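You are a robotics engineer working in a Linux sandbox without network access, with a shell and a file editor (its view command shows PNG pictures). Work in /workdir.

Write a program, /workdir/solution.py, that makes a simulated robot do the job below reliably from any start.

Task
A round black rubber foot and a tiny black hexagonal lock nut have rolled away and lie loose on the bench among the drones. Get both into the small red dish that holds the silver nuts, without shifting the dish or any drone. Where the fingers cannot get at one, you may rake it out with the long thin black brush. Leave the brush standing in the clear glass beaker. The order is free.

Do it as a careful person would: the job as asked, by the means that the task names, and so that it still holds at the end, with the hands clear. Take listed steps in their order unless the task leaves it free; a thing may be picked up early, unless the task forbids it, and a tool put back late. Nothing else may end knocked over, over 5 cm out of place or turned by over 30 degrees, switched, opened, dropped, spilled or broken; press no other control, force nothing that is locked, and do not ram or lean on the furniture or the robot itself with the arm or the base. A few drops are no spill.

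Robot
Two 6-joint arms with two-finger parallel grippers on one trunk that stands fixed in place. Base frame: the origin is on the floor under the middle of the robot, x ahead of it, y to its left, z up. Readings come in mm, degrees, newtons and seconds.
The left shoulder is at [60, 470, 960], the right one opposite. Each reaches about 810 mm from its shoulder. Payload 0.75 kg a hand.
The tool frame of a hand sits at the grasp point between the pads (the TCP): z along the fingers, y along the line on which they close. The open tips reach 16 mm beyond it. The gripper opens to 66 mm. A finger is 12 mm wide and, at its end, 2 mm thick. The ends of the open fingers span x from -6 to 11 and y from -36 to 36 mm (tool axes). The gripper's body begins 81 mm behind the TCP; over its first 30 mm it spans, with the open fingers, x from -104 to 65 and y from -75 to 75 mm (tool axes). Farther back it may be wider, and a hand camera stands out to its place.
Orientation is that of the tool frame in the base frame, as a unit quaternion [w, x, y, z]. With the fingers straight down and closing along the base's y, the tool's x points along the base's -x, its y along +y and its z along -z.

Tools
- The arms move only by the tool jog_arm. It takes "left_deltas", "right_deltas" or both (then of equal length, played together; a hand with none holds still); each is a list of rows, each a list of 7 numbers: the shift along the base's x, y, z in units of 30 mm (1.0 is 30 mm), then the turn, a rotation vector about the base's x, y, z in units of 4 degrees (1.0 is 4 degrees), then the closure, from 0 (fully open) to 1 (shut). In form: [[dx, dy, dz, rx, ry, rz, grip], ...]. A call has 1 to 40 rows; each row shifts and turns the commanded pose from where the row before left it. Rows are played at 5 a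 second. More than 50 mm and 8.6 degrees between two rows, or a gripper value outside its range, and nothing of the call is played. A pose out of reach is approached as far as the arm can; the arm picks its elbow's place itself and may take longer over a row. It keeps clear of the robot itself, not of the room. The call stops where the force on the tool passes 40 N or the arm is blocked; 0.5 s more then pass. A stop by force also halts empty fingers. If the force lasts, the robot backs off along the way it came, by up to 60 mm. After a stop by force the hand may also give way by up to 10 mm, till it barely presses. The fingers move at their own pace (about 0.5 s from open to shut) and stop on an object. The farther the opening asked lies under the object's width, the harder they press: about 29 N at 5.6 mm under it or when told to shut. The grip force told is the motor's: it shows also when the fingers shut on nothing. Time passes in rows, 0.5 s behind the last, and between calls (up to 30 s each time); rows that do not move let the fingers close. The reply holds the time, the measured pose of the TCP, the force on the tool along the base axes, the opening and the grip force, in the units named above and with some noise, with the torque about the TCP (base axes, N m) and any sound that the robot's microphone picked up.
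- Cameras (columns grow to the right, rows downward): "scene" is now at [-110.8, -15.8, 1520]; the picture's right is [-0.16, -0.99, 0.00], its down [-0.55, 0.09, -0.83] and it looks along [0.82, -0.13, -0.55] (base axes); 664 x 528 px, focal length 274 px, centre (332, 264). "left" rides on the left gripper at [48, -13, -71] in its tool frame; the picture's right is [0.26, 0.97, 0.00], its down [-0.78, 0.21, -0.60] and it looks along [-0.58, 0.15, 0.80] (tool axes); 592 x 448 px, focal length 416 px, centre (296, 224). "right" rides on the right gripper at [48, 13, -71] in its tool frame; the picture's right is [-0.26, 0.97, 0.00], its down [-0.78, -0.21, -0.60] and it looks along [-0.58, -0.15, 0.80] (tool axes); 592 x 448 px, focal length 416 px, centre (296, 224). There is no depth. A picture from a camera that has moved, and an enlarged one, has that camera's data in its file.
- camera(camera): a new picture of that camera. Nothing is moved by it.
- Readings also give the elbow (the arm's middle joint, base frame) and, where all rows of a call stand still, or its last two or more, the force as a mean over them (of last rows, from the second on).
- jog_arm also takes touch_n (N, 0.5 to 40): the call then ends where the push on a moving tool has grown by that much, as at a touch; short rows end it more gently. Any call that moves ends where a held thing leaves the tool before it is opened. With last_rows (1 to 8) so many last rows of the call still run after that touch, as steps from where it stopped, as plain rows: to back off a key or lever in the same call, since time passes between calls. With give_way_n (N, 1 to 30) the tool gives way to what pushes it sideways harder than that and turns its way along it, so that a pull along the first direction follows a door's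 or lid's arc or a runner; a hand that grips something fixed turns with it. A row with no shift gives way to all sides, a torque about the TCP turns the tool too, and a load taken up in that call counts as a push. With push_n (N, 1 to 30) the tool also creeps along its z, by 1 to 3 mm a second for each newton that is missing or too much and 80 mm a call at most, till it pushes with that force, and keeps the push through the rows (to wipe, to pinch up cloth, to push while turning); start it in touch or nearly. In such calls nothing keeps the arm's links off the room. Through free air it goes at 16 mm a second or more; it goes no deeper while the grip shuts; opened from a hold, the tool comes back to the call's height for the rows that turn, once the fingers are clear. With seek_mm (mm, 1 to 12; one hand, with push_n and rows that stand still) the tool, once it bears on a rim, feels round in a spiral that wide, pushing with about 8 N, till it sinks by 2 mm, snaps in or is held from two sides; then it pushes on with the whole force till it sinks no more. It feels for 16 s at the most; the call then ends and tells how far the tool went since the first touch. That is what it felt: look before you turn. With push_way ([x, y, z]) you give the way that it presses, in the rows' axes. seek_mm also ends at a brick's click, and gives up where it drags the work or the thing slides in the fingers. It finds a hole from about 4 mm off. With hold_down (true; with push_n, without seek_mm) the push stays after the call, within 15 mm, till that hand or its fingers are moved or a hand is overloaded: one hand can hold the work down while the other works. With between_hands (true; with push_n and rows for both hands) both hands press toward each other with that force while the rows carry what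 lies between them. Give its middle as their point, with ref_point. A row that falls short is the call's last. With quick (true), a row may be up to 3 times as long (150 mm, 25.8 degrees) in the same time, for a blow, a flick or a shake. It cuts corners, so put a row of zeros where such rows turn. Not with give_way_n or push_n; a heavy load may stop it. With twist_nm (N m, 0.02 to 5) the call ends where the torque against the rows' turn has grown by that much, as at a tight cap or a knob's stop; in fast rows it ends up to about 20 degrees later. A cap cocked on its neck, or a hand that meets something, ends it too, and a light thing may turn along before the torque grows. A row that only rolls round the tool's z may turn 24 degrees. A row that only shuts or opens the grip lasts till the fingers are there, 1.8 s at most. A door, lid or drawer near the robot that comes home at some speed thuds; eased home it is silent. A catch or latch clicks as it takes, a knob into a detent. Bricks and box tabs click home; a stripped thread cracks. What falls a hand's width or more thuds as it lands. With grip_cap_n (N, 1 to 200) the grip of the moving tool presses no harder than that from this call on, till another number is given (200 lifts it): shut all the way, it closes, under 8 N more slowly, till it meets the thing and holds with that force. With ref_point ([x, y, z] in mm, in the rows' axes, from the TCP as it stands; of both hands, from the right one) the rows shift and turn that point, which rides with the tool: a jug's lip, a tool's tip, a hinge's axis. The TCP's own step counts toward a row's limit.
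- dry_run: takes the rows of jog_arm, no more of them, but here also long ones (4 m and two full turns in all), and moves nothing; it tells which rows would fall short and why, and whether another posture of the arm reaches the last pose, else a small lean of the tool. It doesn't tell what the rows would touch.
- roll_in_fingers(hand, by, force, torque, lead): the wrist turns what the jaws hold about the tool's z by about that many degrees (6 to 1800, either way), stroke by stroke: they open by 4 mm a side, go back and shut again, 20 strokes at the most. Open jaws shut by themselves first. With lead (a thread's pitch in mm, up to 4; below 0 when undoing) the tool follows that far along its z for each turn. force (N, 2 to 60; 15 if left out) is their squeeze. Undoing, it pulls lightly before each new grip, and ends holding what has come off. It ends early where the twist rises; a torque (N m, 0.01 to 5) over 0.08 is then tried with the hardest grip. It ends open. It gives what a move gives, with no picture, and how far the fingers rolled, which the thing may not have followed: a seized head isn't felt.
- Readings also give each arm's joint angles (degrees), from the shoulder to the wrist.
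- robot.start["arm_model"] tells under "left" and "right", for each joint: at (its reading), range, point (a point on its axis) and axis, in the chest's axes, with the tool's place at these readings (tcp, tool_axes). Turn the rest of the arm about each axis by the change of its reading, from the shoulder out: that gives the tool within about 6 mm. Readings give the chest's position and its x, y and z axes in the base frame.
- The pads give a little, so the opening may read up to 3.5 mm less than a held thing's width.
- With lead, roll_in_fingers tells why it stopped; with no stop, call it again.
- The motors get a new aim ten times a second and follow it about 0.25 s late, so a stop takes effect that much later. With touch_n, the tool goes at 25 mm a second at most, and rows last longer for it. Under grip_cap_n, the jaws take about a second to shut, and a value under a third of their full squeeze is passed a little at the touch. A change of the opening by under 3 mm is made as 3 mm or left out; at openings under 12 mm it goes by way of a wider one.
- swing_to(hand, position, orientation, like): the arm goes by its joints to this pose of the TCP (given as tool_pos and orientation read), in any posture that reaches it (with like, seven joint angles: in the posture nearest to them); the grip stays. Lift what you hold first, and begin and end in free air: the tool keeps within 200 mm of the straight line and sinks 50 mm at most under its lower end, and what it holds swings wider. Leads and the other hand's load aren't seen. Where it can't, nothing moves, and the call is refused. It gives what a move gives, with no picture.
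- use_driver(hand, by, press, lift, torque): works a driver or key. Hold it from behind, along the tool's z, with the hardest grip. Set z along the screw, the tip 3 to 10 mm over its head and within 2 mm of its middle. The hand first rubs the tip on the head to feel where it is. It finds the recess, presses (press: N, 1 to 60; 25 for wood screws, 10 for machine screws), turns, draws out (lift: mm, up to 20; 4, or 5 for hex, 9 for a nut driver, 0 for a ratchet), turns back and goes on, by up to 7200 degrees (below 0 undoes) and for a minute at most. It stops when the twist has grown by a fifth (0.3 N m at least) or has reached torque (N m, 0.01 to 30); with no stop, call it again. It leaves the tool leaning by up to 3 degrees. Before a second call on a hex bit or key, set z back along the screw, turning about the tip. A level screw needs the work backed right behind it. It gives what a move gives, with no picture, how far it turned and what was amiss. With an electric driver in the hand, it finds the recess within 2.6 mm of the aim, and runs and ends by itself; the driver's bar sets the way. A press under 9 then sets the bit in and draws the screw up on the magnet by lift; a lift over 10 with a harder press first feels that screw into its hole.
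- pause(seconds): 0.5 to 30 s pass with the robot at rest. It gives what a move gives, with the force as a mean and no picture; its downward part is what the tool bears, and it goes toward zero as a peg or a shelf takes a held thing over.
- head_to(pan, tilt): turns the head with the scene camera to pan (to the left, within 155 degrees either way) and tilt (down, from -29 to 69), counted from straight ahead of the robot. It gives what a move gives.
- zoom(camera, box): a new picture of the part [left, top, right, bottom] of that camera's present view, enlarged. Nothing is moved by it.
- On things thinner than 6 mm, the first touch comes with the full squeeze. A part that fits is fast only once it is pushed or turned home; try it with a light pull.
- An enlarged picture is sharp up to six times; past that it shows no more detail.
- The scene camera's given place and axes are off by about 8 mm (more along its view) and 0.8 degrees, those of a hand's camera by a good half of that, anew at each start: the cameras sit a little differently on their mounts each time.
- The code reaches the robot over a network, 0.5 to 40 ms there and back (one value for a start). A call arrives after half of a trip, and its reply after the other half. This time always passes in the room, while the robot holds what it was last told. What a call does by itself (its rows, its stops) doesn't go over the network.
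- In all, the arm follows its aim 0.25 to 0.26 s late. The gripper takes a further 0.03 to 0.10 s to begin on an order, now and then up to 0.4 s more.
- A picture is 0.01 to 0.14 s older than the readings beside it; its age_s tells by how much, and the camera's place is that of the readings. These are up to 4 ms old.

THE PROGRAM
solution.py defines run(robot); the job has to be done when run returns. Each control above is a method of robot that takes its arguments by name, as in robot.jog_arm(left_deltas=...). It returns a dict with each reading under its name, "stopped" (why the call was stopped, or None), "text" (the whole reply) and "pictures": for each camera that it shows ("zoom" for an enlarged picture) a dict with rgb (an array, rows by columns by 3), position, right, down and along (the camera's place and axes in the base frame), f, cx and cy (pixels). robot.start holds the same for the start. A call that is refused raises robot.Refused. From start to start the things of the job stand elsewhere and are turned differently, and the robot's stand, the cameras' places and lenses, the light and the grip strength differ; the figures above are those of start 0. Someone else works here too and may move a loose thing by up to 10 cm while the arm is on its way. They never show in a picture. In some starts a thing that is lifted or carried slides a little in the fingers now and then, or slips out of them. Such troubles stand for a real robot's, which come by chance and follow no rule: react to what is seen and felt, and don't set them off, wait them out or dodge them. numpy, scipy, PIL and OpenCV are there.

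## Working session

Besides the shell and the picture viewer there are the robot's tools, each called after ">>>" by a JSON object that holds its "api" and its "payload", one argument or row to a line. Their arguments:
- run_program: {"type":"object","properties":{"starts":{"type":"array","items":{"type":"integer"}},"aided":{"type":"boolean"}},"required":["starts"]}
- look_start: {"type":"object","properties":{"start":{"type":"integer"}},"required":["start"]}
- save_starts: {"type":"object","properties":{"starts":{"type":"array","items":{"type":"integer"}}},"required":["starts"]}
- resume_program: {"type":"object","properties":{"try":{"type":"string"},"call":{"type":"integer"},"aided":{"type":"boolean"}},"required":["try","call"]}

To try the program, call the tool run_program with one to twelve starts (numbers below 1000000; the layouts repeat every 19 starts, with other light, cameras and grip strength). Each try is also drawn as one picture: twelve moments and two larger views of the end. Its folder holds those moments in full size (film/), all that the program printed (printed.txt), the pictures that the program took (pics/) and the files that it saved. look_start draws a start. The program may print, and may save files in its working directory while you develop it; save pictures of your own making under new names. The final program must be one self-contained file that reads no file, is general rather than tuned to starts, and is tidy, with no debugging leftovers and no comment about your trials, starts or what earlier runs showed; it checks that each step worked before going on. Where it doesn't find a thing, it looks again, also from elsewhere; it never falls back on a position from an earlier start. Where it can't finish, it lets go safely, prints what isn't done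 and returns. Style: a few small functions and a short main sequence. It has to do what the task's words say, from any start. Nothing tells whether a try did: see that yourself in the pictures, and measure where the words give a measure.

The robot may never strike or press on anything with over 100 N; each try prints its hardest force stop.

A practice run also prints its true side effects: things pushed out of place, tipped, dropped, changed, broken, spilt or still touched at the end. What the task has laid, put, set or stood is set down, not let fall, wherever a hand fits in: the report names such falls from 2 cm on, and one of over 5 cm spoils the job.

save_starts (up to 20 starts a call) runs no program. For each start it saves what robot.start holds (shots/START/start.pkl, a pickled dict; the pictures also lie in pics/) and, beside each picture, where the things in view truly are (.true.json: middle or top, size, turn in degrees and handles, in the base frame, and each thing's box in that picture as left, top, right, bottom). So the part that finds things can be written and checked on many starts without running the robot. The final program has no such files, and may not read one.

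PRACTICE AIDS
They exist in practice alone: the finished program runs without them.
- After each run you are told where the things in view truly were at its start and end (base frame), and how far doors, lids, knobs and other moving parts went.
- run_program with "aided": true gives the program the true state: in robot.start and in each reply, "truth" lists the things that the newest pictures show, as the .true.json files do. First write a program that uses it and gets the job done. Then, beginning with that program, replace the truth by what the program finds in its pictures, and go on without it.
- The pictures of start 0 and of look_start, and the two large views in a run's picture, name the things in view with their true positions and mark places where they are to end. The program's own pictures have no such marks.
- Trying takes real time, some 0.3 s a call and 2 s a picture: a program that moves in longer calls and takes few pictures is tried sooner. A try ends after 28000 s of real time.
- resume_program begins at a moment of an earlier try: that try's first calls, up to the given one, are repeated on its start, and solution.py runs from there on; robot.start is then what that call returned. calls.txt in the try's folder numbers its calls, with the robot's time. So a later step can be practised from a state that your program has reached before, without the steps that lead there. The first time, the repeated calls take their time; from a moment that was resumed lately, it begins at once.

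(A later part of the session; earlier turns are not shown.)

>>> {"api": "run_program", "payload": {
  "starts": [40,42,50,51,52,53,54,55,56,57],
  "aided": true
}}

```text
start 40: the program ran to its end; ended at 334 s after 262 calls; force stops 0; side effects: none; picture: runs/033_start40/film.png
truly, at the start (base frame, mm): rubber foot middle [389.0, -117.0, 911.0], turned -82.0 degrees; nut dish middle [480.0, -120.0, 911.0], turned -90.0 degrees; lock nut middle [360.0, -313.0, 904.0], turned -70.0 degrees; flux brush middle [347.0, 52.0, 906.0], turned -90.0 degrees; lab beaker middle [434.0, 258.0, 947.0], turned 36.0 degrees; propeller nut middle [391.0, -275.0, 938.0], turned -90.0 degrees; long-range drone motor middle [391.0, -275.0, 920.0], turned to 0.0 degrees (shut 0.0, open 360.0); spare nut middle [461.0, -118.0, 906.0], turned -67.0 degrees; spare nut middle [468.0, -141.0, 906.0], turned -84.0 degrees; spare nut middle [463.0, -92.0, 906.0], turned -71.0 degrees; spare nut middle [494.0, -144.0, 906.0], turned -55.0 degrees; spare nut middle [497.0, -121.0, 906.0], turned -41.0 degrees; spare nut middle [496.0, -98.0, 906.0], turned -75.0 degrees; calibration key middle [605.0, 563.0, 945.0], slid to -0.0 (shut 0.0, open 2.0); propeller middle [532.0, -241.0, 904.0], turned 157.0 degrees; pitch stick middle [653.0, 571.0, 969.0], turned to 0.0 degrees (shut 0.0, open 24.0)
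truly, at the end (base frame, mm): rubber foot middle [412.0, -70.0, 911.0], turned -79.0 degrees; nut dish middle [480.0, -120.0, 911.0], turned -90.0 degrees; lock nut middle [457.0, -98.0, 907.0], turned 24.0 degrees; flux brush middle [443.0, 233.0, 985.0], turned 126.0 degrees; lab beaker middle [434.0, 258.0, 947.0], turned 36.0 degrees; cargo drone tracking ball middle [362.0, -609.0, 1109.0], turned 178.0 degrees; cargo drone tracking ball middle [361.0, -593.0, 1076.0], turned 178.0 degrees; screw-on propeller middle [323.0, -525.0, 1000.0], turned -90.0 degrees; cargo drone motor middle [329.0, -536.0, 987.0], turned to -0.0 degrees (shut 0.0, open 360.0); propeller nut middle [362.0, -518.0, 938.0], turned -90.0 degrees; long-range drone motor middle [362.0, -518.0, 920.0], turned to 0.0 degrees (shut 0.0, open 360.0); propeller nut middle [391.0, -275.0, 938.0], turned -90.0 degrees; long-range drone motor middle [391.0, -275.0, 920.0], turned to 0.0 degrees (shut 0.0, open 360.0); long-range drone middle [485.0, -405.0, 945.0], turned -94.0 degrees; screw-on propeller middle [535.0, -532.0, 1000.0], turned -90.0 degrees; cargo drone motor middle [541.0, -543.0, 987.0], turned to -0.0 degrees (shut 0.0, open 360.0)
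truly, parts that move: long-range drone motor turns from 0 (shut) to 360 (open) degrees: 0 at the start, 0 to 0 on the way, 0 at the end; calibration key slides from 0 (shut) to 2 (open) mm: -0 at the start, -0 to -0 on the way, -0 at the end; pitch stick turns from 0 (shut) to 24 (open) degrees: 0 at the start, 0 to 0 on the way, 0 at the end; cargo drone motor turns from 0 (shut) to 360 (open) degrees: -0 at the start, -0 to -0 on the way, -0 at the end; long-range drone motor turns from 0 (shut) to 360 (open) degrees: 0 at the start, 0 to 0 on the way, 0 at the end; long-range drone motor turns from 0 (shut) to 360 (open) degrees: 0 at the start, 0 to 0 on the way, 0 at the end; cargo drone motor turns from 0 (shut) to 360 (open) degrees: -0 at the start, -0 to -0 on the way, -0 at the end; cargo drone motor turns from 0 (shut) to 360 (open) degrees: -0 at the start, -0 to -0 on the way, -0 at the end

start 42: the program ran to its end; ended at 180 s after 147 calls; force stops 0; side effects: none; picture: runs/033_start42/film.png
truly, at the start (base frame, mm): rubber foot middle [360.0, -198.0, 911.0], turned -88.0 degrees; nut dish middle [449.0, -89.0, 911.0], turned -87.0 degrees; lock nut middle [360.0, -313.0, 904.0], turned -70.0 degrees; flux brush middle [347.0, 52.0, 906.0], turned -90.0 degrees; lab beaker middle [544.0, 247.0, 947.0], turned 72.0 degrees; propeller nut middle [391.0, -275.0, 938.0], turned -90.0 degrees; long-range drone motor middle [391.0, -275.0, 920.0], turned to 0.0 degrees (shut 0.0, open 360.0); spare nut middle [464.0, -112.0, 906.0], turned -51.0 degrees; propeller middle [532.0, -241.0, 904.0], turned 157.0 degrees; long-range drone middle [485.0, -405.0, 945.0], turned -94.0 degrees; screw-on propeller middle [323.0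, -525.0, 1000.0], turned -90.0 degrees; cargo drone motor middle [329.0, -536.0, 987.0], turned to -0.0 degrees (shut 0.0, open 360.0); propeller nut middle [590.0, -286.0, 938.0], turned -90.0 degrees; calibration key middle [605.0, 563.0, 945.0], slid to -0.0 (shut 0.0, open 2.0); long-range drone motor middle [590.0, -286.0, 920.0], turned to 0.0 degrees (shut 0.0, open 360.0); cargo drone tracking ball middle [361.0, -593.0, 1076.0], turned 178.0 degrees
truly, at the end (base frame, mm): rubber foot middle [448.0, -75.0, 913.0], turned -133.0 degrees; nut dish middle [449.0, -89.0, 911.0], turned -87.0 degrees; lock nut middle [454.0, -112.0, 906.0], turned 4.0 degrees; flux brush middle [556.0, 228.0, 971.0], turned 117.0 degrees; lab beaker middle [544.0, 247.0, 947.0], turned 71.0 degrees; cargo drone tracking ball middle [362.0, -609.0, 1109.0], turned 178.0 degrees; cargo drone tracking ball middle [361.0, -593.0, 1076.0], turned 178.0 degrees; screw-on propeller middle [323.0, -525.0, 1000.0], turned -90.0 degrees; cargo drone motor middle [329.0, -536.0, 987.0], turned to -0.0 degrees (shut 0.0, open 360.0); propeller nut middle [362.0, -518.0, 938.0], turned -90.0 degrees; long-range drone motor middle [362.0, -518.0, 920.0], turned to 0.0 degrees (shut 0.0, open 360.0); propeller nut middle [391.0, -275.0, 938.0], turned -90.0 degrees; long-range drone motor middle [391.0, -275.0, 920.0], turned to 0.0 degrees (shut 0.0, open 360.0); screw-on propeller middle [535.0, -532.0, 1000.0], turned -90.0 degrees; long-range drone middle [485.0, -405.0, 945.0], turned -94.0 degrees; cargo drone motor middle [541.0, -543.0, 987.0], turned to -0.0 degrees (shut 0.0, open 360.0)
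truly, parts that move: long-range drone motor turns from 0 (shut) to 360 (open) degrees: 0 at the start, 0 to 0 on the way, 0 at the end; cargo drone motor turns from 0 (shut) to 360 (open) degrees: -0 at the start, -0 to -0 on the way, -0 at the end; calibration key slides from 0 (shut) to 2 (open) mm: -0 at the start, -0 to -0 on the way, -0 at the end; long-range drone motor turns from 0 (shut) to 360 (open) degrees: 0 at the start, 0 to 0 on the way, 0 at the end; long-range drone motor turns from 0 (shut) to 360 (open) degrees: 0 at the start, 0 to 0 on the way, 0 at the end; cargo drone motor turns from 0 (shut) to 360 (open) degrees: -0 at the start, -0 to -0 on the way, -0 at the end; cargo drone motor turns from 0 (shut) to 360 (open) degrees: -0 at the start, -0 to -0 on the way, -0 at the end; long-range drone motor turns from 0 (shut) to 360 (open) degrees: 0 at the start, 0 to 0 on the way, 0 at the end

start 50: the program ran to its end; ended at 204 s after 168 calls; force stops 0; side effects: none; picture: runs/033_start50/film.png
truly, at the start (base frame, mm): rubber foot middle [335.0, -207.0, 911.0], turned 145.0 degrees; nut dish middle [444.0, -12.0, 911.0], turned -164.0 degrees; lock nut middle [360.0, -313.0, 904.0], turned -70.0 degrees; flux brush middle [347.0, 52.0, 906.0], turned -90.0 degrees; lab beaker middle [442.0, 179.0, 947.0], turned -58.0 degrees; propeller nut middle [391.0, -275.0, 938.0], turned -90.0 degrees; long-range drone motor middle [391.0, -275.0, 920.0], turned to 0.0 degrees (shut 0.0, open 360.0); spare nut middle [425.0, -32.0, 906.0], turned -128.0 degrees; spare nut middle [420.0, -6.0, 906.0], turned -157.0 degrees; spare nut middle [440.0, 6.0, 906.0], turned -140.0 degrees; propeller middle [532.0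, -241.0, 904.0], turned 157.0 degrees; long-range drone middle [485.0, -405.0, 945.0], turned -94.0 degrees; propeller nut middle [590.0, -286.0, 938.0], turned -90.0 degrees; calibration key middle [605.0, 563.0, 945.0], slid to -0.0 (shut 0.0, open 2.0); screw-on propeller middle [323.0, -525.0, 1000.0], turned -90.0 degrees; long-range drone motor middle [590.0, -286.0, 920.0], turned to 0.0 degrees (shut 0.0, open 360.0)
truly, at the end (base frame, mm): rubber foot middle [452.0, -5.0, 913.0], turned 152.0 degrees; nut dish middle [444.0, -12.0, 911.0], turned -164.0 degrees; lock nut middle [437.0, -14.0, 906.0], turned -79.0 degrees; flux brush middle [447.0, 154.0, 971.0], turned 106.0 degrees; lab beaker middle [442.0, 178.0, 947.0], turned -59.0 degrees; cargo drone tracking ball middle [362.0, -609.0, 1109.0], turned 178.0 degrees; cargo drone tracking ball middle [361.0, -593.0, 1076.0], turned 178.0 degrees; screw-on propeller middle [323.0, -525.0, 1000.0], turned -90.0 degrees; cargo drone motor middle [329.0, -536.0, 987.0], turned to -0.0 degrees (shut 0.0, open 360.0); propeller nut middle [362.0, -518.0, 938.0], turned -90.0 degrees; long-range drone motor middle [362.0, -518.0, 920.0], turned to 0.0 degrees (shut 0.0, open 360.0); propeller nut middle [391.0, -275.0, 938.0], turned -90.0 degrees; long-range drone motor middle [391.0, -275.0, 920.0], turned to 0.0 degrees (shut 0.0, open 360.0); screw-on propeller middle [535.0, -532.0, 1000.0], turned -90.0 degrees; long-range drone middle [485.0, -405.0, 945.0], turned -94.0 degrees; cargo drone motor middle [541.0, -543.0, 987.0], turned to -0.0 degrees (shut 0.0, open 360.0)
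truly, parts that move: long-range drone motor turns from 0 (shut) to 360 (open) degrees: 0 at the start, 0 to 0 on the way, 0 at the end; calibration key slides from 0 (shut) to 2 (open) mm: -0 at the start, -0 to -0 on the way, -0 at the end; long-range drone motor turns from 0 (shut) to 360 (open) degrees: 0 at the start, 0 to 0 on the way, 0 at the end; cargo drone motor turns from 0 (shut) to 360 (open) degrees: -0 at the start, -0 to -0 on the way, -0 at the end; cargo drone motor turns from 0 (shut) to 360 (open) degrees: -0 at the start, -0 to -0 on the way, -0 at the end; long-range drone motor turns from 0 (shut) to 360 (open) degrees: 0 at the start, 0 to 0 on the way, 0 at the end; cargo drone motor turns from 0 (shut) to 360 (open) degrees: -0 at the start, -0 to -0 on the way, -0 at the end; long-range drone motor turns from 0 (shut) to 360 (open) degrees: 0 at the start, 0 to 0 on the way, 0 at the end

start 51: the program ran to its end; ended at 447 s after 356 calls; force stops 0; side effects: none; picture: runs/033_start51/film.png
truly, at the start (base frame, mm): rubber foot middle [326.0, -104.0, 911.0], turned 49.0 degrees; nut dish middle [460.0, 38.0, 911.0], turned -8.0 degrees; flux brush middle [347.0, 152.0, 906.0], turned -90.0 degrees; lab beaker middle [512.0, 404.0, 947.0], turned -37.0 degrees; cargo drone tracking ball middle [362.0, -509.0, 1109.0], turned 178.0 degrees; cargo drone tracking ball middle [361.0, -493.0, 1076.0], turned 178.0 degrees; screw-on propeller middle [323.0, -425.0, 1000.0], turned -90.0 degrees; cargo drone motor middle [329.0, -436.0, 987.0], turned to -0.0 degrees (shut 0.0, open 360.0); propeller nut middle [362.0, -418.0, 938.0], turned -90.0 degrees; cargo drone middle [439.0, -578.0, 1000.0], turned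 178.0 degrees; long-range drone motor middle [362.0, -418.0, 920.0], turned to 0.0 degrees (shut 0.0, open 360.0); screw-on propeller middle [535.0, -432.0, 1000.0], turned -90.0 degrees; screw-on propeller middle [310.0, -720.0, 1000.0], turned -90.0 degrees; cargo drone motor middle [541.0, -443.0, 987.0], turned to -0.0 degrees (shut 0.0, open 360.0); cargo drone tracking ball middle [567.0, -536.0, 1000.0], turned 178.0 degrees; propeller nut middle [552.0, -436.0, 938.0], turned -90.0 degrees
truly, at the end (base frame, mm): rubber foot middle [446.0, 39.0, 913.0], turned 66.0 degrees; nut dish middle [460.0, 38.0, 911.0], turned -8.0 degrees; lock nut middle [476.0, 45.0, 906.0], turned -130.0 degrees; flux brush middle [520.0, 376.0, 984.0], turned 139.0 degrees; lab beaker middle [512.0, 404.0, 947.0], turned -37.0 degrees; cargo drone tracking ball middle [362.0, -509.0, 1109.0], turned 178.0 degrees; cargo drone tracking ball middle [361.0, -493.0, 1076.0], turned 178.0 degrees; screw-on propeller middle [323.0, -425.0, 1000.0], turned -90.0 degrees; cargo drone motor middle [329.0, -436.0, 987.0], turned to -0.0 degrees (shut 0.0, open 360.0); long-range drone motor middle [362.0, -418.0, 920.0], turned to 0.0 degrees (shut 0.0, open 360.0); cargo drone middle [439.0, -578.0, 1000.0], turned 178.0 degrees; screw-on propeller middle [535.0, -432.0, 1000.0], turned -90.0 degrees; screw-on propeller middle [310.0, -720.0, 1000.0], turned -90.0 degrees; cargo drone motor middle [541.0, -443.0, 987.0], turned to -0.0 degrees (shut 0.0, open 360.0); cargo drone tracking ball middle [567.0, -536.0, 1000.0], turned 178.0 degrees; long-range drone middle [485.0, -305.0, 945.0], turned -94.0 degrees
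truly, parts that move: cargo drone motor turns from 0 (shut) to 360 (open) degrees: -0 at the start, -0 to -0 on the way, -0 at the end; long-range drone motor turns from 0 (shut) to 360 (open) degrees: 0 at the start, 0 to 0 on the way, 0 at the end; cargo drone motor turns from 0 (shut) to 360 (open) degrees: -0 at the start, -0 to -0 on the way, -0 at the end; long-range drone motor turns from 0 (shut) to 360 (open) degrees: 0 at the start, 0 to 0 on the way, 0 at the end; long-range drone motor turns from 0 (shut) to 360 (open) degrees: 0 at the start, 0 to 0 on the way, 0 at the end; long-range drone motor turns from 0 (shut) to 360 (open) degrees: 0 at the start, 0 to 0 on the way, 0 at the end; cargo drone motor turns from 0 (shut) to 360 (open) degrees: -0 at the start, -0 to -0 on the way, -0 at the end; box clasp turns from 0 (shut) to 120 (open) degrees: 0 at the start, 0 to 0 on the way, 0 at the end

start 52: the program ran to its end; ended at 198 s after 165 calls; force stops 0; side effects: none; picture: runs/033_start52/film.png
truly, at the start (base frame, mm): rubber foot middle [375.0, -159.0, 911.0], turned -148.0 degrees; nut dish middle [462.0, -17.0, 911.0], turned 26.0 degrees; lock nut middle [360.0, -313.0, 904.0], turned -70.0 degrees; flux brush middle [347.0, 52.0, 906.0], turned -90.0 degrees; lab beaker middle [419.0, 290.0, 947.0], turned 156.0 degrees; propeller nut middle [391.0, -275.0, 938.0], turned -90.0 degrees; long-range drone motor middle [391.0, -275.0, 920.0], turned to 0.0 degrees (shut 0.0, open 360.0); spare nut middle [435.0, -13.0, 906.0], turned 42.0 degrees; spare nut middle [455.0, -2.0, 906.0], turned 75.0 degrees; spare nut middle [478.0, 6.0, 906.0], turned 62.0 degrees; propeller middle [531.0, -241.0, 904.0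], turned 157.0 degrees; spare nut middle [486.0, -19.0, 906.0], turned 33.0 degrees; long-range drone middle [484.0, -405.0, 945.0], turned -94.0 degrees; propeller nut middle [590.0, -286.0, 938.0], turned -90.0 degrees; screw-on propeller middle [323.0, -525.0, 1000.0], turned -90.0 degrees; cargo drone motor middle [329.0, -536.0, 987.0], turned to -0.0 degrees (shut 0.0, open 360.0)
truly, at the end (base frame, mm): rubber foot middle [451.0, -25.0, 913.0], turned -134.0 degrees; nut dish middle [462.0, -17.0, 911.0], turned 26.0 degrees; lock nut middle [476.0, -9.0, 906.0], turned -78.0 degrees; flux brush middle [423.0, 273.0, 977.0], turned 124.0 degrees; lab beaker middle [419.0, 290.0, 947.0], turned 156.0 degrees; cargo drone tracking ball middle [361.0, -609.0, 1109.0], turned 178.0 degrees; cargo drone tracking ball middle [361.0, -593.0, 1076.0], turned 178.0 degrees; screw-on propeller middle [323.0, -525.0, 1000.0], turned -90.0 degrees; cargo drone motor middle [329.0, -536.0, 987.0], turned to -0.0 degrees (shut 0.0, open 360.0); propeller nut middle [361.0, -518.0, 938.0], turned -90.0 degrees; long-range drone motor middle [361.0, -518.0, 920.0], turned to 0.0 degrees (shut 0.0, open 360.0); propeller nut middle [391.0, -275.0, 938.0], turned -90.0 degrees; long-range drone motor middle [391.0, -275.0, 920.0], turned to 0.0 degrees (shut 0.0, open 360.0); long-range drone middle [484.0, -405.0, 945.0], turned -94.0 degrees; screw-on propeller middle [535.0, -532.0, 1000.0], turned -90.0 degrees; cargo drone motor middle [541.0, -543.0, 987.0], turned to -0.0 degrees (shut 0.0, open 360.0)
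truly, parts that move: long-range drone motor turns from 0 (shut) to 360 (open) degrees: 0 at the start, 0 to 0 on the way, 0 at the end; cargo drone motor turns from 0 (shut) to 360 (open) degrees: -0 at the start, -0 to -0 on the way, -0 at the end; cargo drone motor turns from 0 (shut) to 360 (open) degrees: -0 at the start, -0 to -0 on the way, -0 at the end; long-range drone motor turns from 0 (shut) to 360 (open) degrees: 0 at the start, 0 to 0 on the way, 0 at the end; long-range drone motor turns from 0 (shut) to 360 (open) degrees: 0 at the start, 0 to 0 on the way, 0 at the end; cargo drone motor turns from 0 (shut) to 360 (open) degrees: -0 at the start, -0 to -0 on the way, -0 at the end; long-range drone motor turns from 0 (shut) to 360 (open) degrees: 0 at the start, 0 to 0 on the way, 0 at the end; long-range drone motor turns from 0 (shut) to 360 (open) degrees: 0 at the start, 0 to 0 on the way, 0 at the end

start 53: the program ran to its end; ended at 180 s after 145 calls; force stops 0; side effects: none; picture: runs/033_start53/film.png
truly, at the start (base frame, mm): rubber foot middle [372.0, -36.0, 911.0], turned 43.0 degrees; nut dish middle [480.0, -70.0, 911.0], turned -90.0 degrees; lock nut middle [360.0, -263.0, 904.0], turned -70.0 degrees; flux brush middle [347.0, 102.0, 906.0], turned -90.0 degrees; lab beaker middle [556.0, 158.0, 947.0], turned 157.0 degrees; propeller nut middle [391.0, -225.0, 938.0], turned -90.0 degrees; long-range drone motor middle [391.0, -225.0, 920.0], turned to 0.0 degrees (shut 0.0, open 360.0); spare nut middle [468.0, -91.0, 906.0], turned -84.0 degrees; spare nut middle [494.0, -94.0, 906.0], turned -55.0 degrees; spare nut middle [497.0, -71.0, 906.0], turned -41.0 degrees; screw-on propeller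 middle [323.0, -475.0, 1000.0], turned -90.0 degrees; long-range drone middle [484.0, -355.0, 945.0], turned -94.0 degrees; cargo drone motor middle [329.0, -486.0, 987.0], turned to -0.0 degrees (shut 0.0, open 360.0); propeller middle [531.0, -191.0, 904.0], turned 157.0 degrees; calibration key middle [605.0, 613.0, 945.0], slid to -0.0 (shut 0.0, open 2.0); scout drone motor middle [695.0, 409.0, 1059.0], turned to -0.0 degrees (shut 0.0, open 360.0)
truly, at the end (base frame, mm): rubber foot middle [477.0, -56.0, 913.0], turned 52.0 degrees; nut dish middle [480.0, -70.0, 911.0], turned -90.0 degrees; lock nut middle [490.0, -76.0, 906.0], turned -161.0 degrees; flux brush middle [555.0, 137.0, 976.0], turned 117.0 degrees; lab beaker middle [556.0, 158.0, 947.0], turned 157.0 degrees; cargo drone tracking ball middle [361.0, -559.0, 1109.0], turned 178.0 degrees; cargo drone tracking ball middle [361.0, -543.0, 1076.0], turned 178.0 degrees; screw-on propeller middle [323.0, -475.0, 1000.0], turned -90.0 degrees; cargo drone motor middle [329.0, -486.0, 987.0], turned to -0.0 degrees (shut 0.0, open 360.0); long-range drone motor middle [361.0, -468.0, 920.0], turned to 0.0 degrees (shut 0.0, open 360.0); cargo drone middle [439.0, -628.0, 1000.0], turned 178.0 degrees; screw-on propeller middle [535.0, -482.0, 1000.0], turned -90.0 degrees; cargo drone motor middle [541.0, -493.0, 987.0], turned to -0.0 degrees (shut 0.0, open 360.0); propeller nut middle [391.0, -225.0, 938.0], turned -90.0 degrees; long-range drone middle [484.0, -355.0, 945.0], turned -94.0 degrees; long-range drone motor middle [391.0, -225.0, 920.0], turned to 0.0 degrees (shut 0.0, open 360.0)
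truly, parts that move: long-range drone motor turns from 0 (shut) to 360 (open) degrees: 0 at the start, 0 to 0 on the way, 0 at the end; cargo drone motor turns from 0 (shut) to 360 (open) degrees: -0 at the start, -0 to -0 on the way, -0 at the end; calibration key slides from 0 (shut) to 2 (open) mm: -0 at the start, -0 to -0 on the way, -0 at the end; scout drone motor turns from 0 (shut) to 360 (open) degrees: -0 at the start, -0 to -0 on the way, -0 at the end; cargo drone motor turns from 0 (shut) to 360 (open) degrees: -0 at the start, -0 to -0 on the way, -0 at the end; long-range drone motor turns from 0 (shut) to 360 (open) degrees: 0 at the start, 0 to 0 on the way, 0 at the end; cargo drone motor turns from 0 (shut) to 360 (open) degrees: -0 at the start, -0 to -0 on the way, -0 at the end; long-range drone motor turns from 0 (shut) to 360 (open) degrees: 0 at the start, 0 to 0 on the way, 0 at the end

start 54: the program ran to its end; ended at 202 s after 158 calls; force stops 0; side effects: none; picture: runs/033_start54/film.png
truly, at the start (base frame, mm): rubber foot middle [404.0, 45.0, 911.0], turned 117.0 degrees; nut dish middle [480.0, -20.0, 911.0], turned -90.0 degrees; flux brush middle [347.0, 152.0, 906.0], turned -90.0 degrees; lab beaker middle [419.0, 135.0, 947.0], turned 99.0 degrees; cargo drone tracking ball middle [362.0, -509.0, 1109.0], turned 178.0 degrees; cargo drone tracking ball middle [361.0, -493.0, 1076.0], turned 178.0 degrees; screw-on propeller middle [323.0, -425.0, 1000.0], turned -90.0 degrees; cargo drone motor middle [329.0, -436.0, 987.0], turned to -0.0 degrees (shut 0.0, open 360.0); propeller nut middle [362.0, -418.0, 938.0], turned -90.0 degrees; cargo drone middle [439.0, -578.0, 1000.0], turned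 178.0 degrees; long-range drone motor middle [362.0, -418.0, 920.0], turned to 0.0 degrees (shut 0.0, open 360.0); screw-on propeller middle [310.0, -720.0, 1000.0], turned -90.0 degrees; screw-on propeller middle [535.0, -432.0, 1000.0], turned -90.0 degrees; cargo drone motor middle [320.0, -713.0, 987.0], turned to -0.0 degrees (shut 0.0, open 360.0); cargo drone motor middle [541.0, -443.0, 987.0], turned to -0.0 degrees (shut 0.0, open 360.0); cargo drone tracking ball middle [567.0, -536.0, 1000.0], turned 178.0 degrees
truly, at the end (base frame, mm): rubber foot middle [481.0, -14.0, 913.0], turned 93.0 degrees; nut dish middle [480.0, -20.0, 911.0], turned -90.0 degrees; lock nut middle [487.0, -31.0, 906.0], turned -62.0 degrees; flux brush middle [418.0, 111.0, 972.0], turned 105.0 degrees; lab beaker middle [420.0, 135.0, 947.0], turned 98.0 degrees; cargo drone tracking ball middle [362.0, -509.0, 1109.0], turned 178.0 degrees; cargo drone tracking ball middle [361.0, -493.0, 1076.0], turned 178.0 degrees; screw-on propeller middle [323.0, -425.0, 1000.0], turned -90.0 degrees; cargo drone motor middle [329.0, -436.0, 987.0], turned to -0.0 degrees (shut 0.0, open 360.0); propeller nut middle [362.0, -418.0, 938.0], turned -90.0 degrees; long-range drone motor middle [362.0, -418.0, 920.0], turned to 0.0 degrees (shut 0.0, open 360.0); cargo drone middle [439.0, -578.0, 1000.0], turned 178.0 degrees; screw-on propeller middle [535.0, -432.0, 1000.0], turned -90.0 degrees; screw-on propeller middle [310.0, -720.0, 1000.0], turned -90.0 degrees; cargo drone motor middle [541.0, -443.0, 987.0], turned to -0.0 degrees (shut 0.0, open 360.0); cargo drone motor middle [320.0, -713.0, 987.0], turned to -0.0 degrees (shut 0.0, open 360.0)
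truly, parts that move: cargo drone motor turns from 0 (shut) to 360 (open) degrees: -0 at the start, -0 to -0 on the way, -0 at the end; long-range drone motor turns from 0 (shut) to 360 (open) degrees: 0 at the start, 0 to 0 on the way, 0 at the end; cargo drone motor turns from 0 (shut) to 360 (open) degrees: -0 at the start, -0 to -0 on the way, -0 at the end; cargo drone motor turns from 0 (shut) to 360 (open) degrees: -0 at the start, -0 to -0 on the way, -0 at the end; long-range drone motor turns from 0 (shut) to 360 (open) degrees: 0 at the start, 0 to 0 on the way, 0 at the end; long-range drone motor turns from 0 (shut) to 360 (open) degrees: 0 at the start, 0 to 0 on the way, 0 at the end; long-range drone motor turns from 0 (shut) to 360 (open) degrees: 0 at the start, 0 to 0 on the way, 0 at the end; cargo drone motor turns from 0 (shut) to 360 (open) degrees: -0 at the start, -0 to -0 on the way, -0 at the end

start 55: the program ran to its end; ended at 202 s after 165 calls; force stops 0; side effects: none; picture: runs/033_start55/film.png
truly, at the start (base frame, mm): rubber foot middle [324.0, -52.0, 911.0], turned 154.0 degrees; nut dish middle [447.0, 22.0, 911.0], turned 159.0 degrees; flux brush middle [347.0, 102.0, 906.0], turned -90.0 degrees; lab beaker middle [398.0, 318.0, 947.0], turned -74.0 degrees; cargo drone tracking ball middle [362.0, -559.0, 1109.0], turned 178.0 degrees; cargo drone tracking ball middle [361.0, -543.0, 1076.0], turned 178.0 degrees; screw-on propeller middle [323.0, -475.0, 1000.0], turned -90.0 degrees; cargo drone motor middle [329.0, -486.0, 987.0], turned to -0.0 degrees (shut 0.0, open 360.0); propeller nut middle [362.0, -468.0, 938.0], turned -90.0 degrees; long-range drone motor middle [362.0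, -468.0, 920.0], turned to 0.0 degrees (shut 0.0, open 360.0); cargo drone middle [439.0, -628.0, 1000.0], turned 178.0 degrees; screw-on propeller middle [535.0, -482.0, 1000.0], turned -90.0 degrees; cargo drone motor middle [541.0, -493.0, 987.0], turned to -0.0 degrees (shut 0.0, open 360.0); long-range drone middle [485.0, -355.0, 945.0], turned -94.0 degrees; cargo drone tracking ball middle [567.0, -586.0, 1000.0], turned 178.0 degrees; propeller nut middle [552.0, -486.0, 938.0], turned -90.0 degrees
truly, at the end (base frame, mm): rubber foot middle [461.0, 21.0, 913.0], turned 173.0 degrees; nut dish middle [447.0, 22.0, 911.0], turned 159.0 degrees; lock nut middle [428.0, 31.0, 906.0], turned -27.0 degrees; flux brush middle [407.0, 300.0, 977.0], turned 146.0 degrees; lab beaker middle [397.0, 318.0, 947.0], turned -74.0 degrees; cargo drone tracking ball middle [362.0, -559.0, 1109.0], turned 178.0 degrees; cargo drone tracking ball middle [361.0, -543.0, 1076.0], turned 178.0 degrees; screw-on propeller middle [323.0, -475.0, 1000.0], turned -90.0 degrees; cargo drone motor middle [329.0, -486.0, 987.0], turned to -0.0 degrees (shut 0.0, open 360.0); propeller nut middle [362.0, -468.0, 938.0], turned -90.0 degrees; long-range drone motor middle [362.0, -468.0, 920.0], turned to 0.0 degrees (shut 0.0, open 360.0); cargo drone middle [439.0, -628.0, 1000.0], turned 178.0 degrees; screw-on propeller middle [535.0, -482.0, 1000.0], turned -90.0 degrees; cargo drone motor middle [541.0, -493.0, 987.0], turned to -0.0 degrees (shut 0.0, open 360.0); propeller nut middle [391.0, -225.0, 938.0], turned -90.0 degrees; long-range drone middle [485.0, -355.0, 945.0], turned -94.0 degrees
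truly, parts that move: cargo drone motor turns from 0 (shut) to 360 (open) degrees: -0 at the start, -0 to -0 on the way, -0 at the end; long-range drone motor turns from 0 (shut) to 360 (open) degrees: 0 at the start, 0 to 0 on the way, 0 at the end; cargo drone motor turns from 0 (shut) to 360 (open) degrees: -0 at the start, -0 to -0 on the way, -0 at the end; long-range drone motor turns from 0 (shut) to 360 (open) degrees: 0 at the start, 0 to 0 on the way, 0 at the end; long-range drone motor turns from 0 (shut) to 360 (open) degrees: 0 at the start, 0 to 0 on the way, 0 at the end; cargo drone motor turns from 0 (shut) to 360 (open) degrees: -0 at the start, -0 to -0 on the way, -0 at the end; long-range drone motor turns from 0 (shut) to 360 (open) degrees: 0 at the start, 0 to 0 on the way, 0 at the end; scout drone motor turns from 0 (shut) to 360 (open) degrees: -0 at the start, -0 to -0 on the way, -0 at the end

start 56: the program ran to its end; ended at 220 s after 179 calls; force stops 0; side effects: none; picture: runs/033_start56/film.png
truly, at the start (base frame, mm): rubber foot middle [363.0, -22.0, 911.0], turned 38.0 degrees; nut dish middle [390.0, 81.0, 911.0], turned -89.0 degrees; flux brush middle [297.0, 202.0, 906.0], turned -90.0 degrees; lab beaker middle [418.0, 295.0, 947.0], turned -112.0 degrees; cargo drone tracking ball middle [312.0, -459.0, 1109.0], turned 178.0 degrees; cargo drone tracking ball middle [311.0, -443.0, 1076.0], turned 178.0 degrees; screw-on propeller middle [273.0, -375.0, 1000.0], turned -90.0 degrees; cargo drone motor middle [279.0, -386.0, 987.0], turned to -0.0 degrees (shut 0.0, open 360.0); cargo drone middle [389.0, -528.0, 1000.0], turned 178.0 degrees; screw-on propeller middle [260.0, -670.0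, 1000.0], turned -90.0 degrees; screw-on propeller middle [485.0, -382.0, 1000.0], turned -90.0 degrees; long-range drone motor middle [312.0, -368.0, 920.0], turned to 0.0 degrees (shut 0.0, open 360.0); cargo drone motor middle [491.0, -393.0, 987.0], turned to -0.0 degrees (shut 0.0, open 360.0); cargo drone tracking ball middle [517.0, -486.0, 1000.0], turned 178.0 degrees; spare nut middle [373.0, 109.0, 906.0], turned -70.0 degrees; spare nut middle [371.0, 82.0, 906.0], turned -66.0 degrees
truly, at the end (base frame, mm): rubber foot middle [388.0, 94.0, 913.0], turned 82.0 degrees; nut dish middle [390.0, 81.0, 911.0], turned -89.0 degrees; lock nut middle [390.0, 72.0, 906.0], turned -99.0 degrees; flux brush middle [429.0, 271.0, 972.0], turned 130.0 degrees; lab beaker middle [418.0, 295.0, 947.0], turned -112.0 degrees; cargo drone tracking ball middle [312.0, -459.0, 1109.0], turned 178.0 degrees; cargo drone tracking ball middle [311.0, -443.0, 1076.0], turned 178.0 degrees; screw-on propeller middle [273.0, -375.0, 1000.0], turned -90.0 degrees; cargo drone motor middle [279.0, -386.0, 987.0], turned to -0.0 degrees (shut 0.0, open 360.0); cargo drone middle [389.0, -528.0, 1000.0], turned 178.0 degrees; long-range drone motor middle [312.0, -368.0, 920.0], turned to 0.0 degrees (shut 0.0, open 360.0); screw-on propeller middle [260.0, -670.0, 1000.0], turned -90.0 degrees; screw-on propeller middle [485.0, -382.0, 1000.0], turned -90.0 degrees; cargo drone motor middle [270.0, -663.0, 987.0], turned to -0.0 degrees (shut 0.0, open 360.0); cargo drone motor middle [491.0, -393.0, 987.0], turned to -0.0 degrees (shut 0.0, open 360.0); cargo drone tracking ball middle [517.0, -486.0, 1000.0], turned 178.0 degrees
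truly, parts that move: cargo drone motor turns from 0 (shut) to 360 (open) degrees: -0 at the start, -0 to -0 on the way, -0 at the end; long-range drone motor turns from 0 (shut) to 360 (open) degrees: 0 at the start, 0 to 0 on the way, 0 at the end; cargo drone motor turns from 0 (shut) to 360 (open) degrees: -0 at the start, -0 to -0 on the way, -0 at the end; long-range drone motor turns from 0 (shut) to 360 (open) degrees: 0 at the start, 0 to 0 on the way, 0 at the end; long-range drone motor turns from 0 (shut) to 360 (open) degrees: 0 at the start, 0 to 0 on the way, 0 at the end; cargo drone motor turns from 0 (shut) to 360 (open) degrees: -0 at the start, -0 to -0 on the way, -0 at the end; long-range drone motor turns from 0 (shut) to 360 (open) degrees: 0 at the start, 0 to 0 on the way, 0 at the end; long-range drone motor turns from 0 (shut) to 360 (open) degrees: 0 at the start, 0 to 0 on the way, 0 at the end

start 57: the program ran to its end; ended at 185 s after 146 calls; force stops 0; side effects: none; picture: runs/033_start57/film.png
truly, at the start (base frame, mm): rubber foot middle [480.0, -165.0, 911.0], turned -97.0 degrees; nut dish middle [513.0, -24.0, 911.0], turned 171.0 degrees; lock nut middle [410.0, -263.0, 904.0], turned -70.0 degrees; flux brush middle [397.0, 102.0, 906.0], turned -90.0 degrees; lab beaker middle [582.0, 111.0, 947.0], turned -136.0 degrees; propeller nut middle [441.0, -225.0, 938.0], turned -90.0 degrees; long-range drone motor middle [441.0, -225.0, 920.0], turned to 0.0 degrees (shut 0.0, open 360.0); spare nut middle [487.0, -34.0, 906.0], turned -154.0 degrees; spare nut middle [494.0, -9.0, 906.0], turned 177.0 degrees; spare nut middle [510.0, -41.0, 906.0], turned -140.0 degrees; spare nut middle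 [518.0, -6.0, 906.0], turned -166.0 degrees; spare nut middle [533.0, -43.0, 906.0], turned -174.0 degrees; spare nut middle [544.0, -12.0, 906.0], turned -170.0 degrees; screw-on propeller middle [373.0, -475.0, 1000.0], turned -90.0 degrees; propeller middle [582.0, -191.0, 904.0], turned 157.0 degrees; cargo drone motor middle [379.0, -486.0, 987.0], turned to -0.0 degrees (shut 0.0, open 360.0)
truly, at the end (base frame, mm): rubber foot middle [523.0, -24.0, 913.0], turned -84.0 degrees; nut dish middle [513.0, -24.0, 911.0], turned 171.0 degrees; lock nut middle [505.0, -25.0, 906.0], turned 33.0 degrees; flux brush middle [578.0, 88.0, 975.0], turned 105.0 degrees; lab beaker middle [582.0, 111.0, 947.0], turned -136.0 degrees; cargo drone tracking ball middle [411.0, -543.0, 1076.0], turned 178.0 degrees; screw-on propeller middle [373.0, -475.0, 1000.0], turned -90.0 degrees; cargo drone motor middle [379.0, -486.0, 987.0], turned to -0.0 degrees (shut 0.0, open 360.0); propeller nut middle [412.0, -468.0, 938.0], turned -90.0 degrees; long-range drone motor middle [412.0, -468.0, 920.0], turned to 0.0 degrees (shut 0.0, open 360.0); cargo drone middle [489.0, -628.0, 1000.0], turned 178.0 degrees; propeller nut middle [441.0, -225.0, 938.0], turned -90.0 degrees; screw-on propeller middle [585.0, -482.0, 1000.0], turned -90.0 degrees; cargo drone motor middle [591.0, -493.0, 987.0], turned to -0.0 degrees (shut 0.0, open 360.0); long-range drone motor middle [441.0, -225.0, 920.0], turned to 0.0 degrees (shut 0.0, open 360.0); long-range drone middle [535.0, -355.0, 945.0], turned -94.0 degrees
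truly, parts that move: long-range drone motor turns from 0 (shut) to 360 (open) degrees: 0 at the start, 0 to 0 on the way, 0 at the end; cargo drone motor turns from 0 (shut) to 360 (open) degrees: -0 at the start, -0 to -0 on the way, -0 at the end; cargo drone motor turns from 0 (shut) to 360 (open) degrees: -0 at the start, -0 to -0 on the way, -0 at the end; long-range drone motor turns from 0 (shut) to 360 (open) degrees: 0 at the start, 0 to 0 on the way, 0 at the end; cargo drone motor turns from 0 (shut) to 360 (open) degrees: -0 at the start, -0 to -0 on the way, -0 at the end; long-range drone motor turns from 0 (shut) to 360 (open) degrees: 0 at the start, 0 to 0 on the way, 0 at the end; long-range drone motor turns from 0 (shut) to 360 (open) degrees: 0 at the start, 0 to 0 on the way, 0 at the end; training drone motor turns from 0 (shut) to 360 (open) degrees: -0 at the start, -0 to -0 on the way, -0 at the end
```

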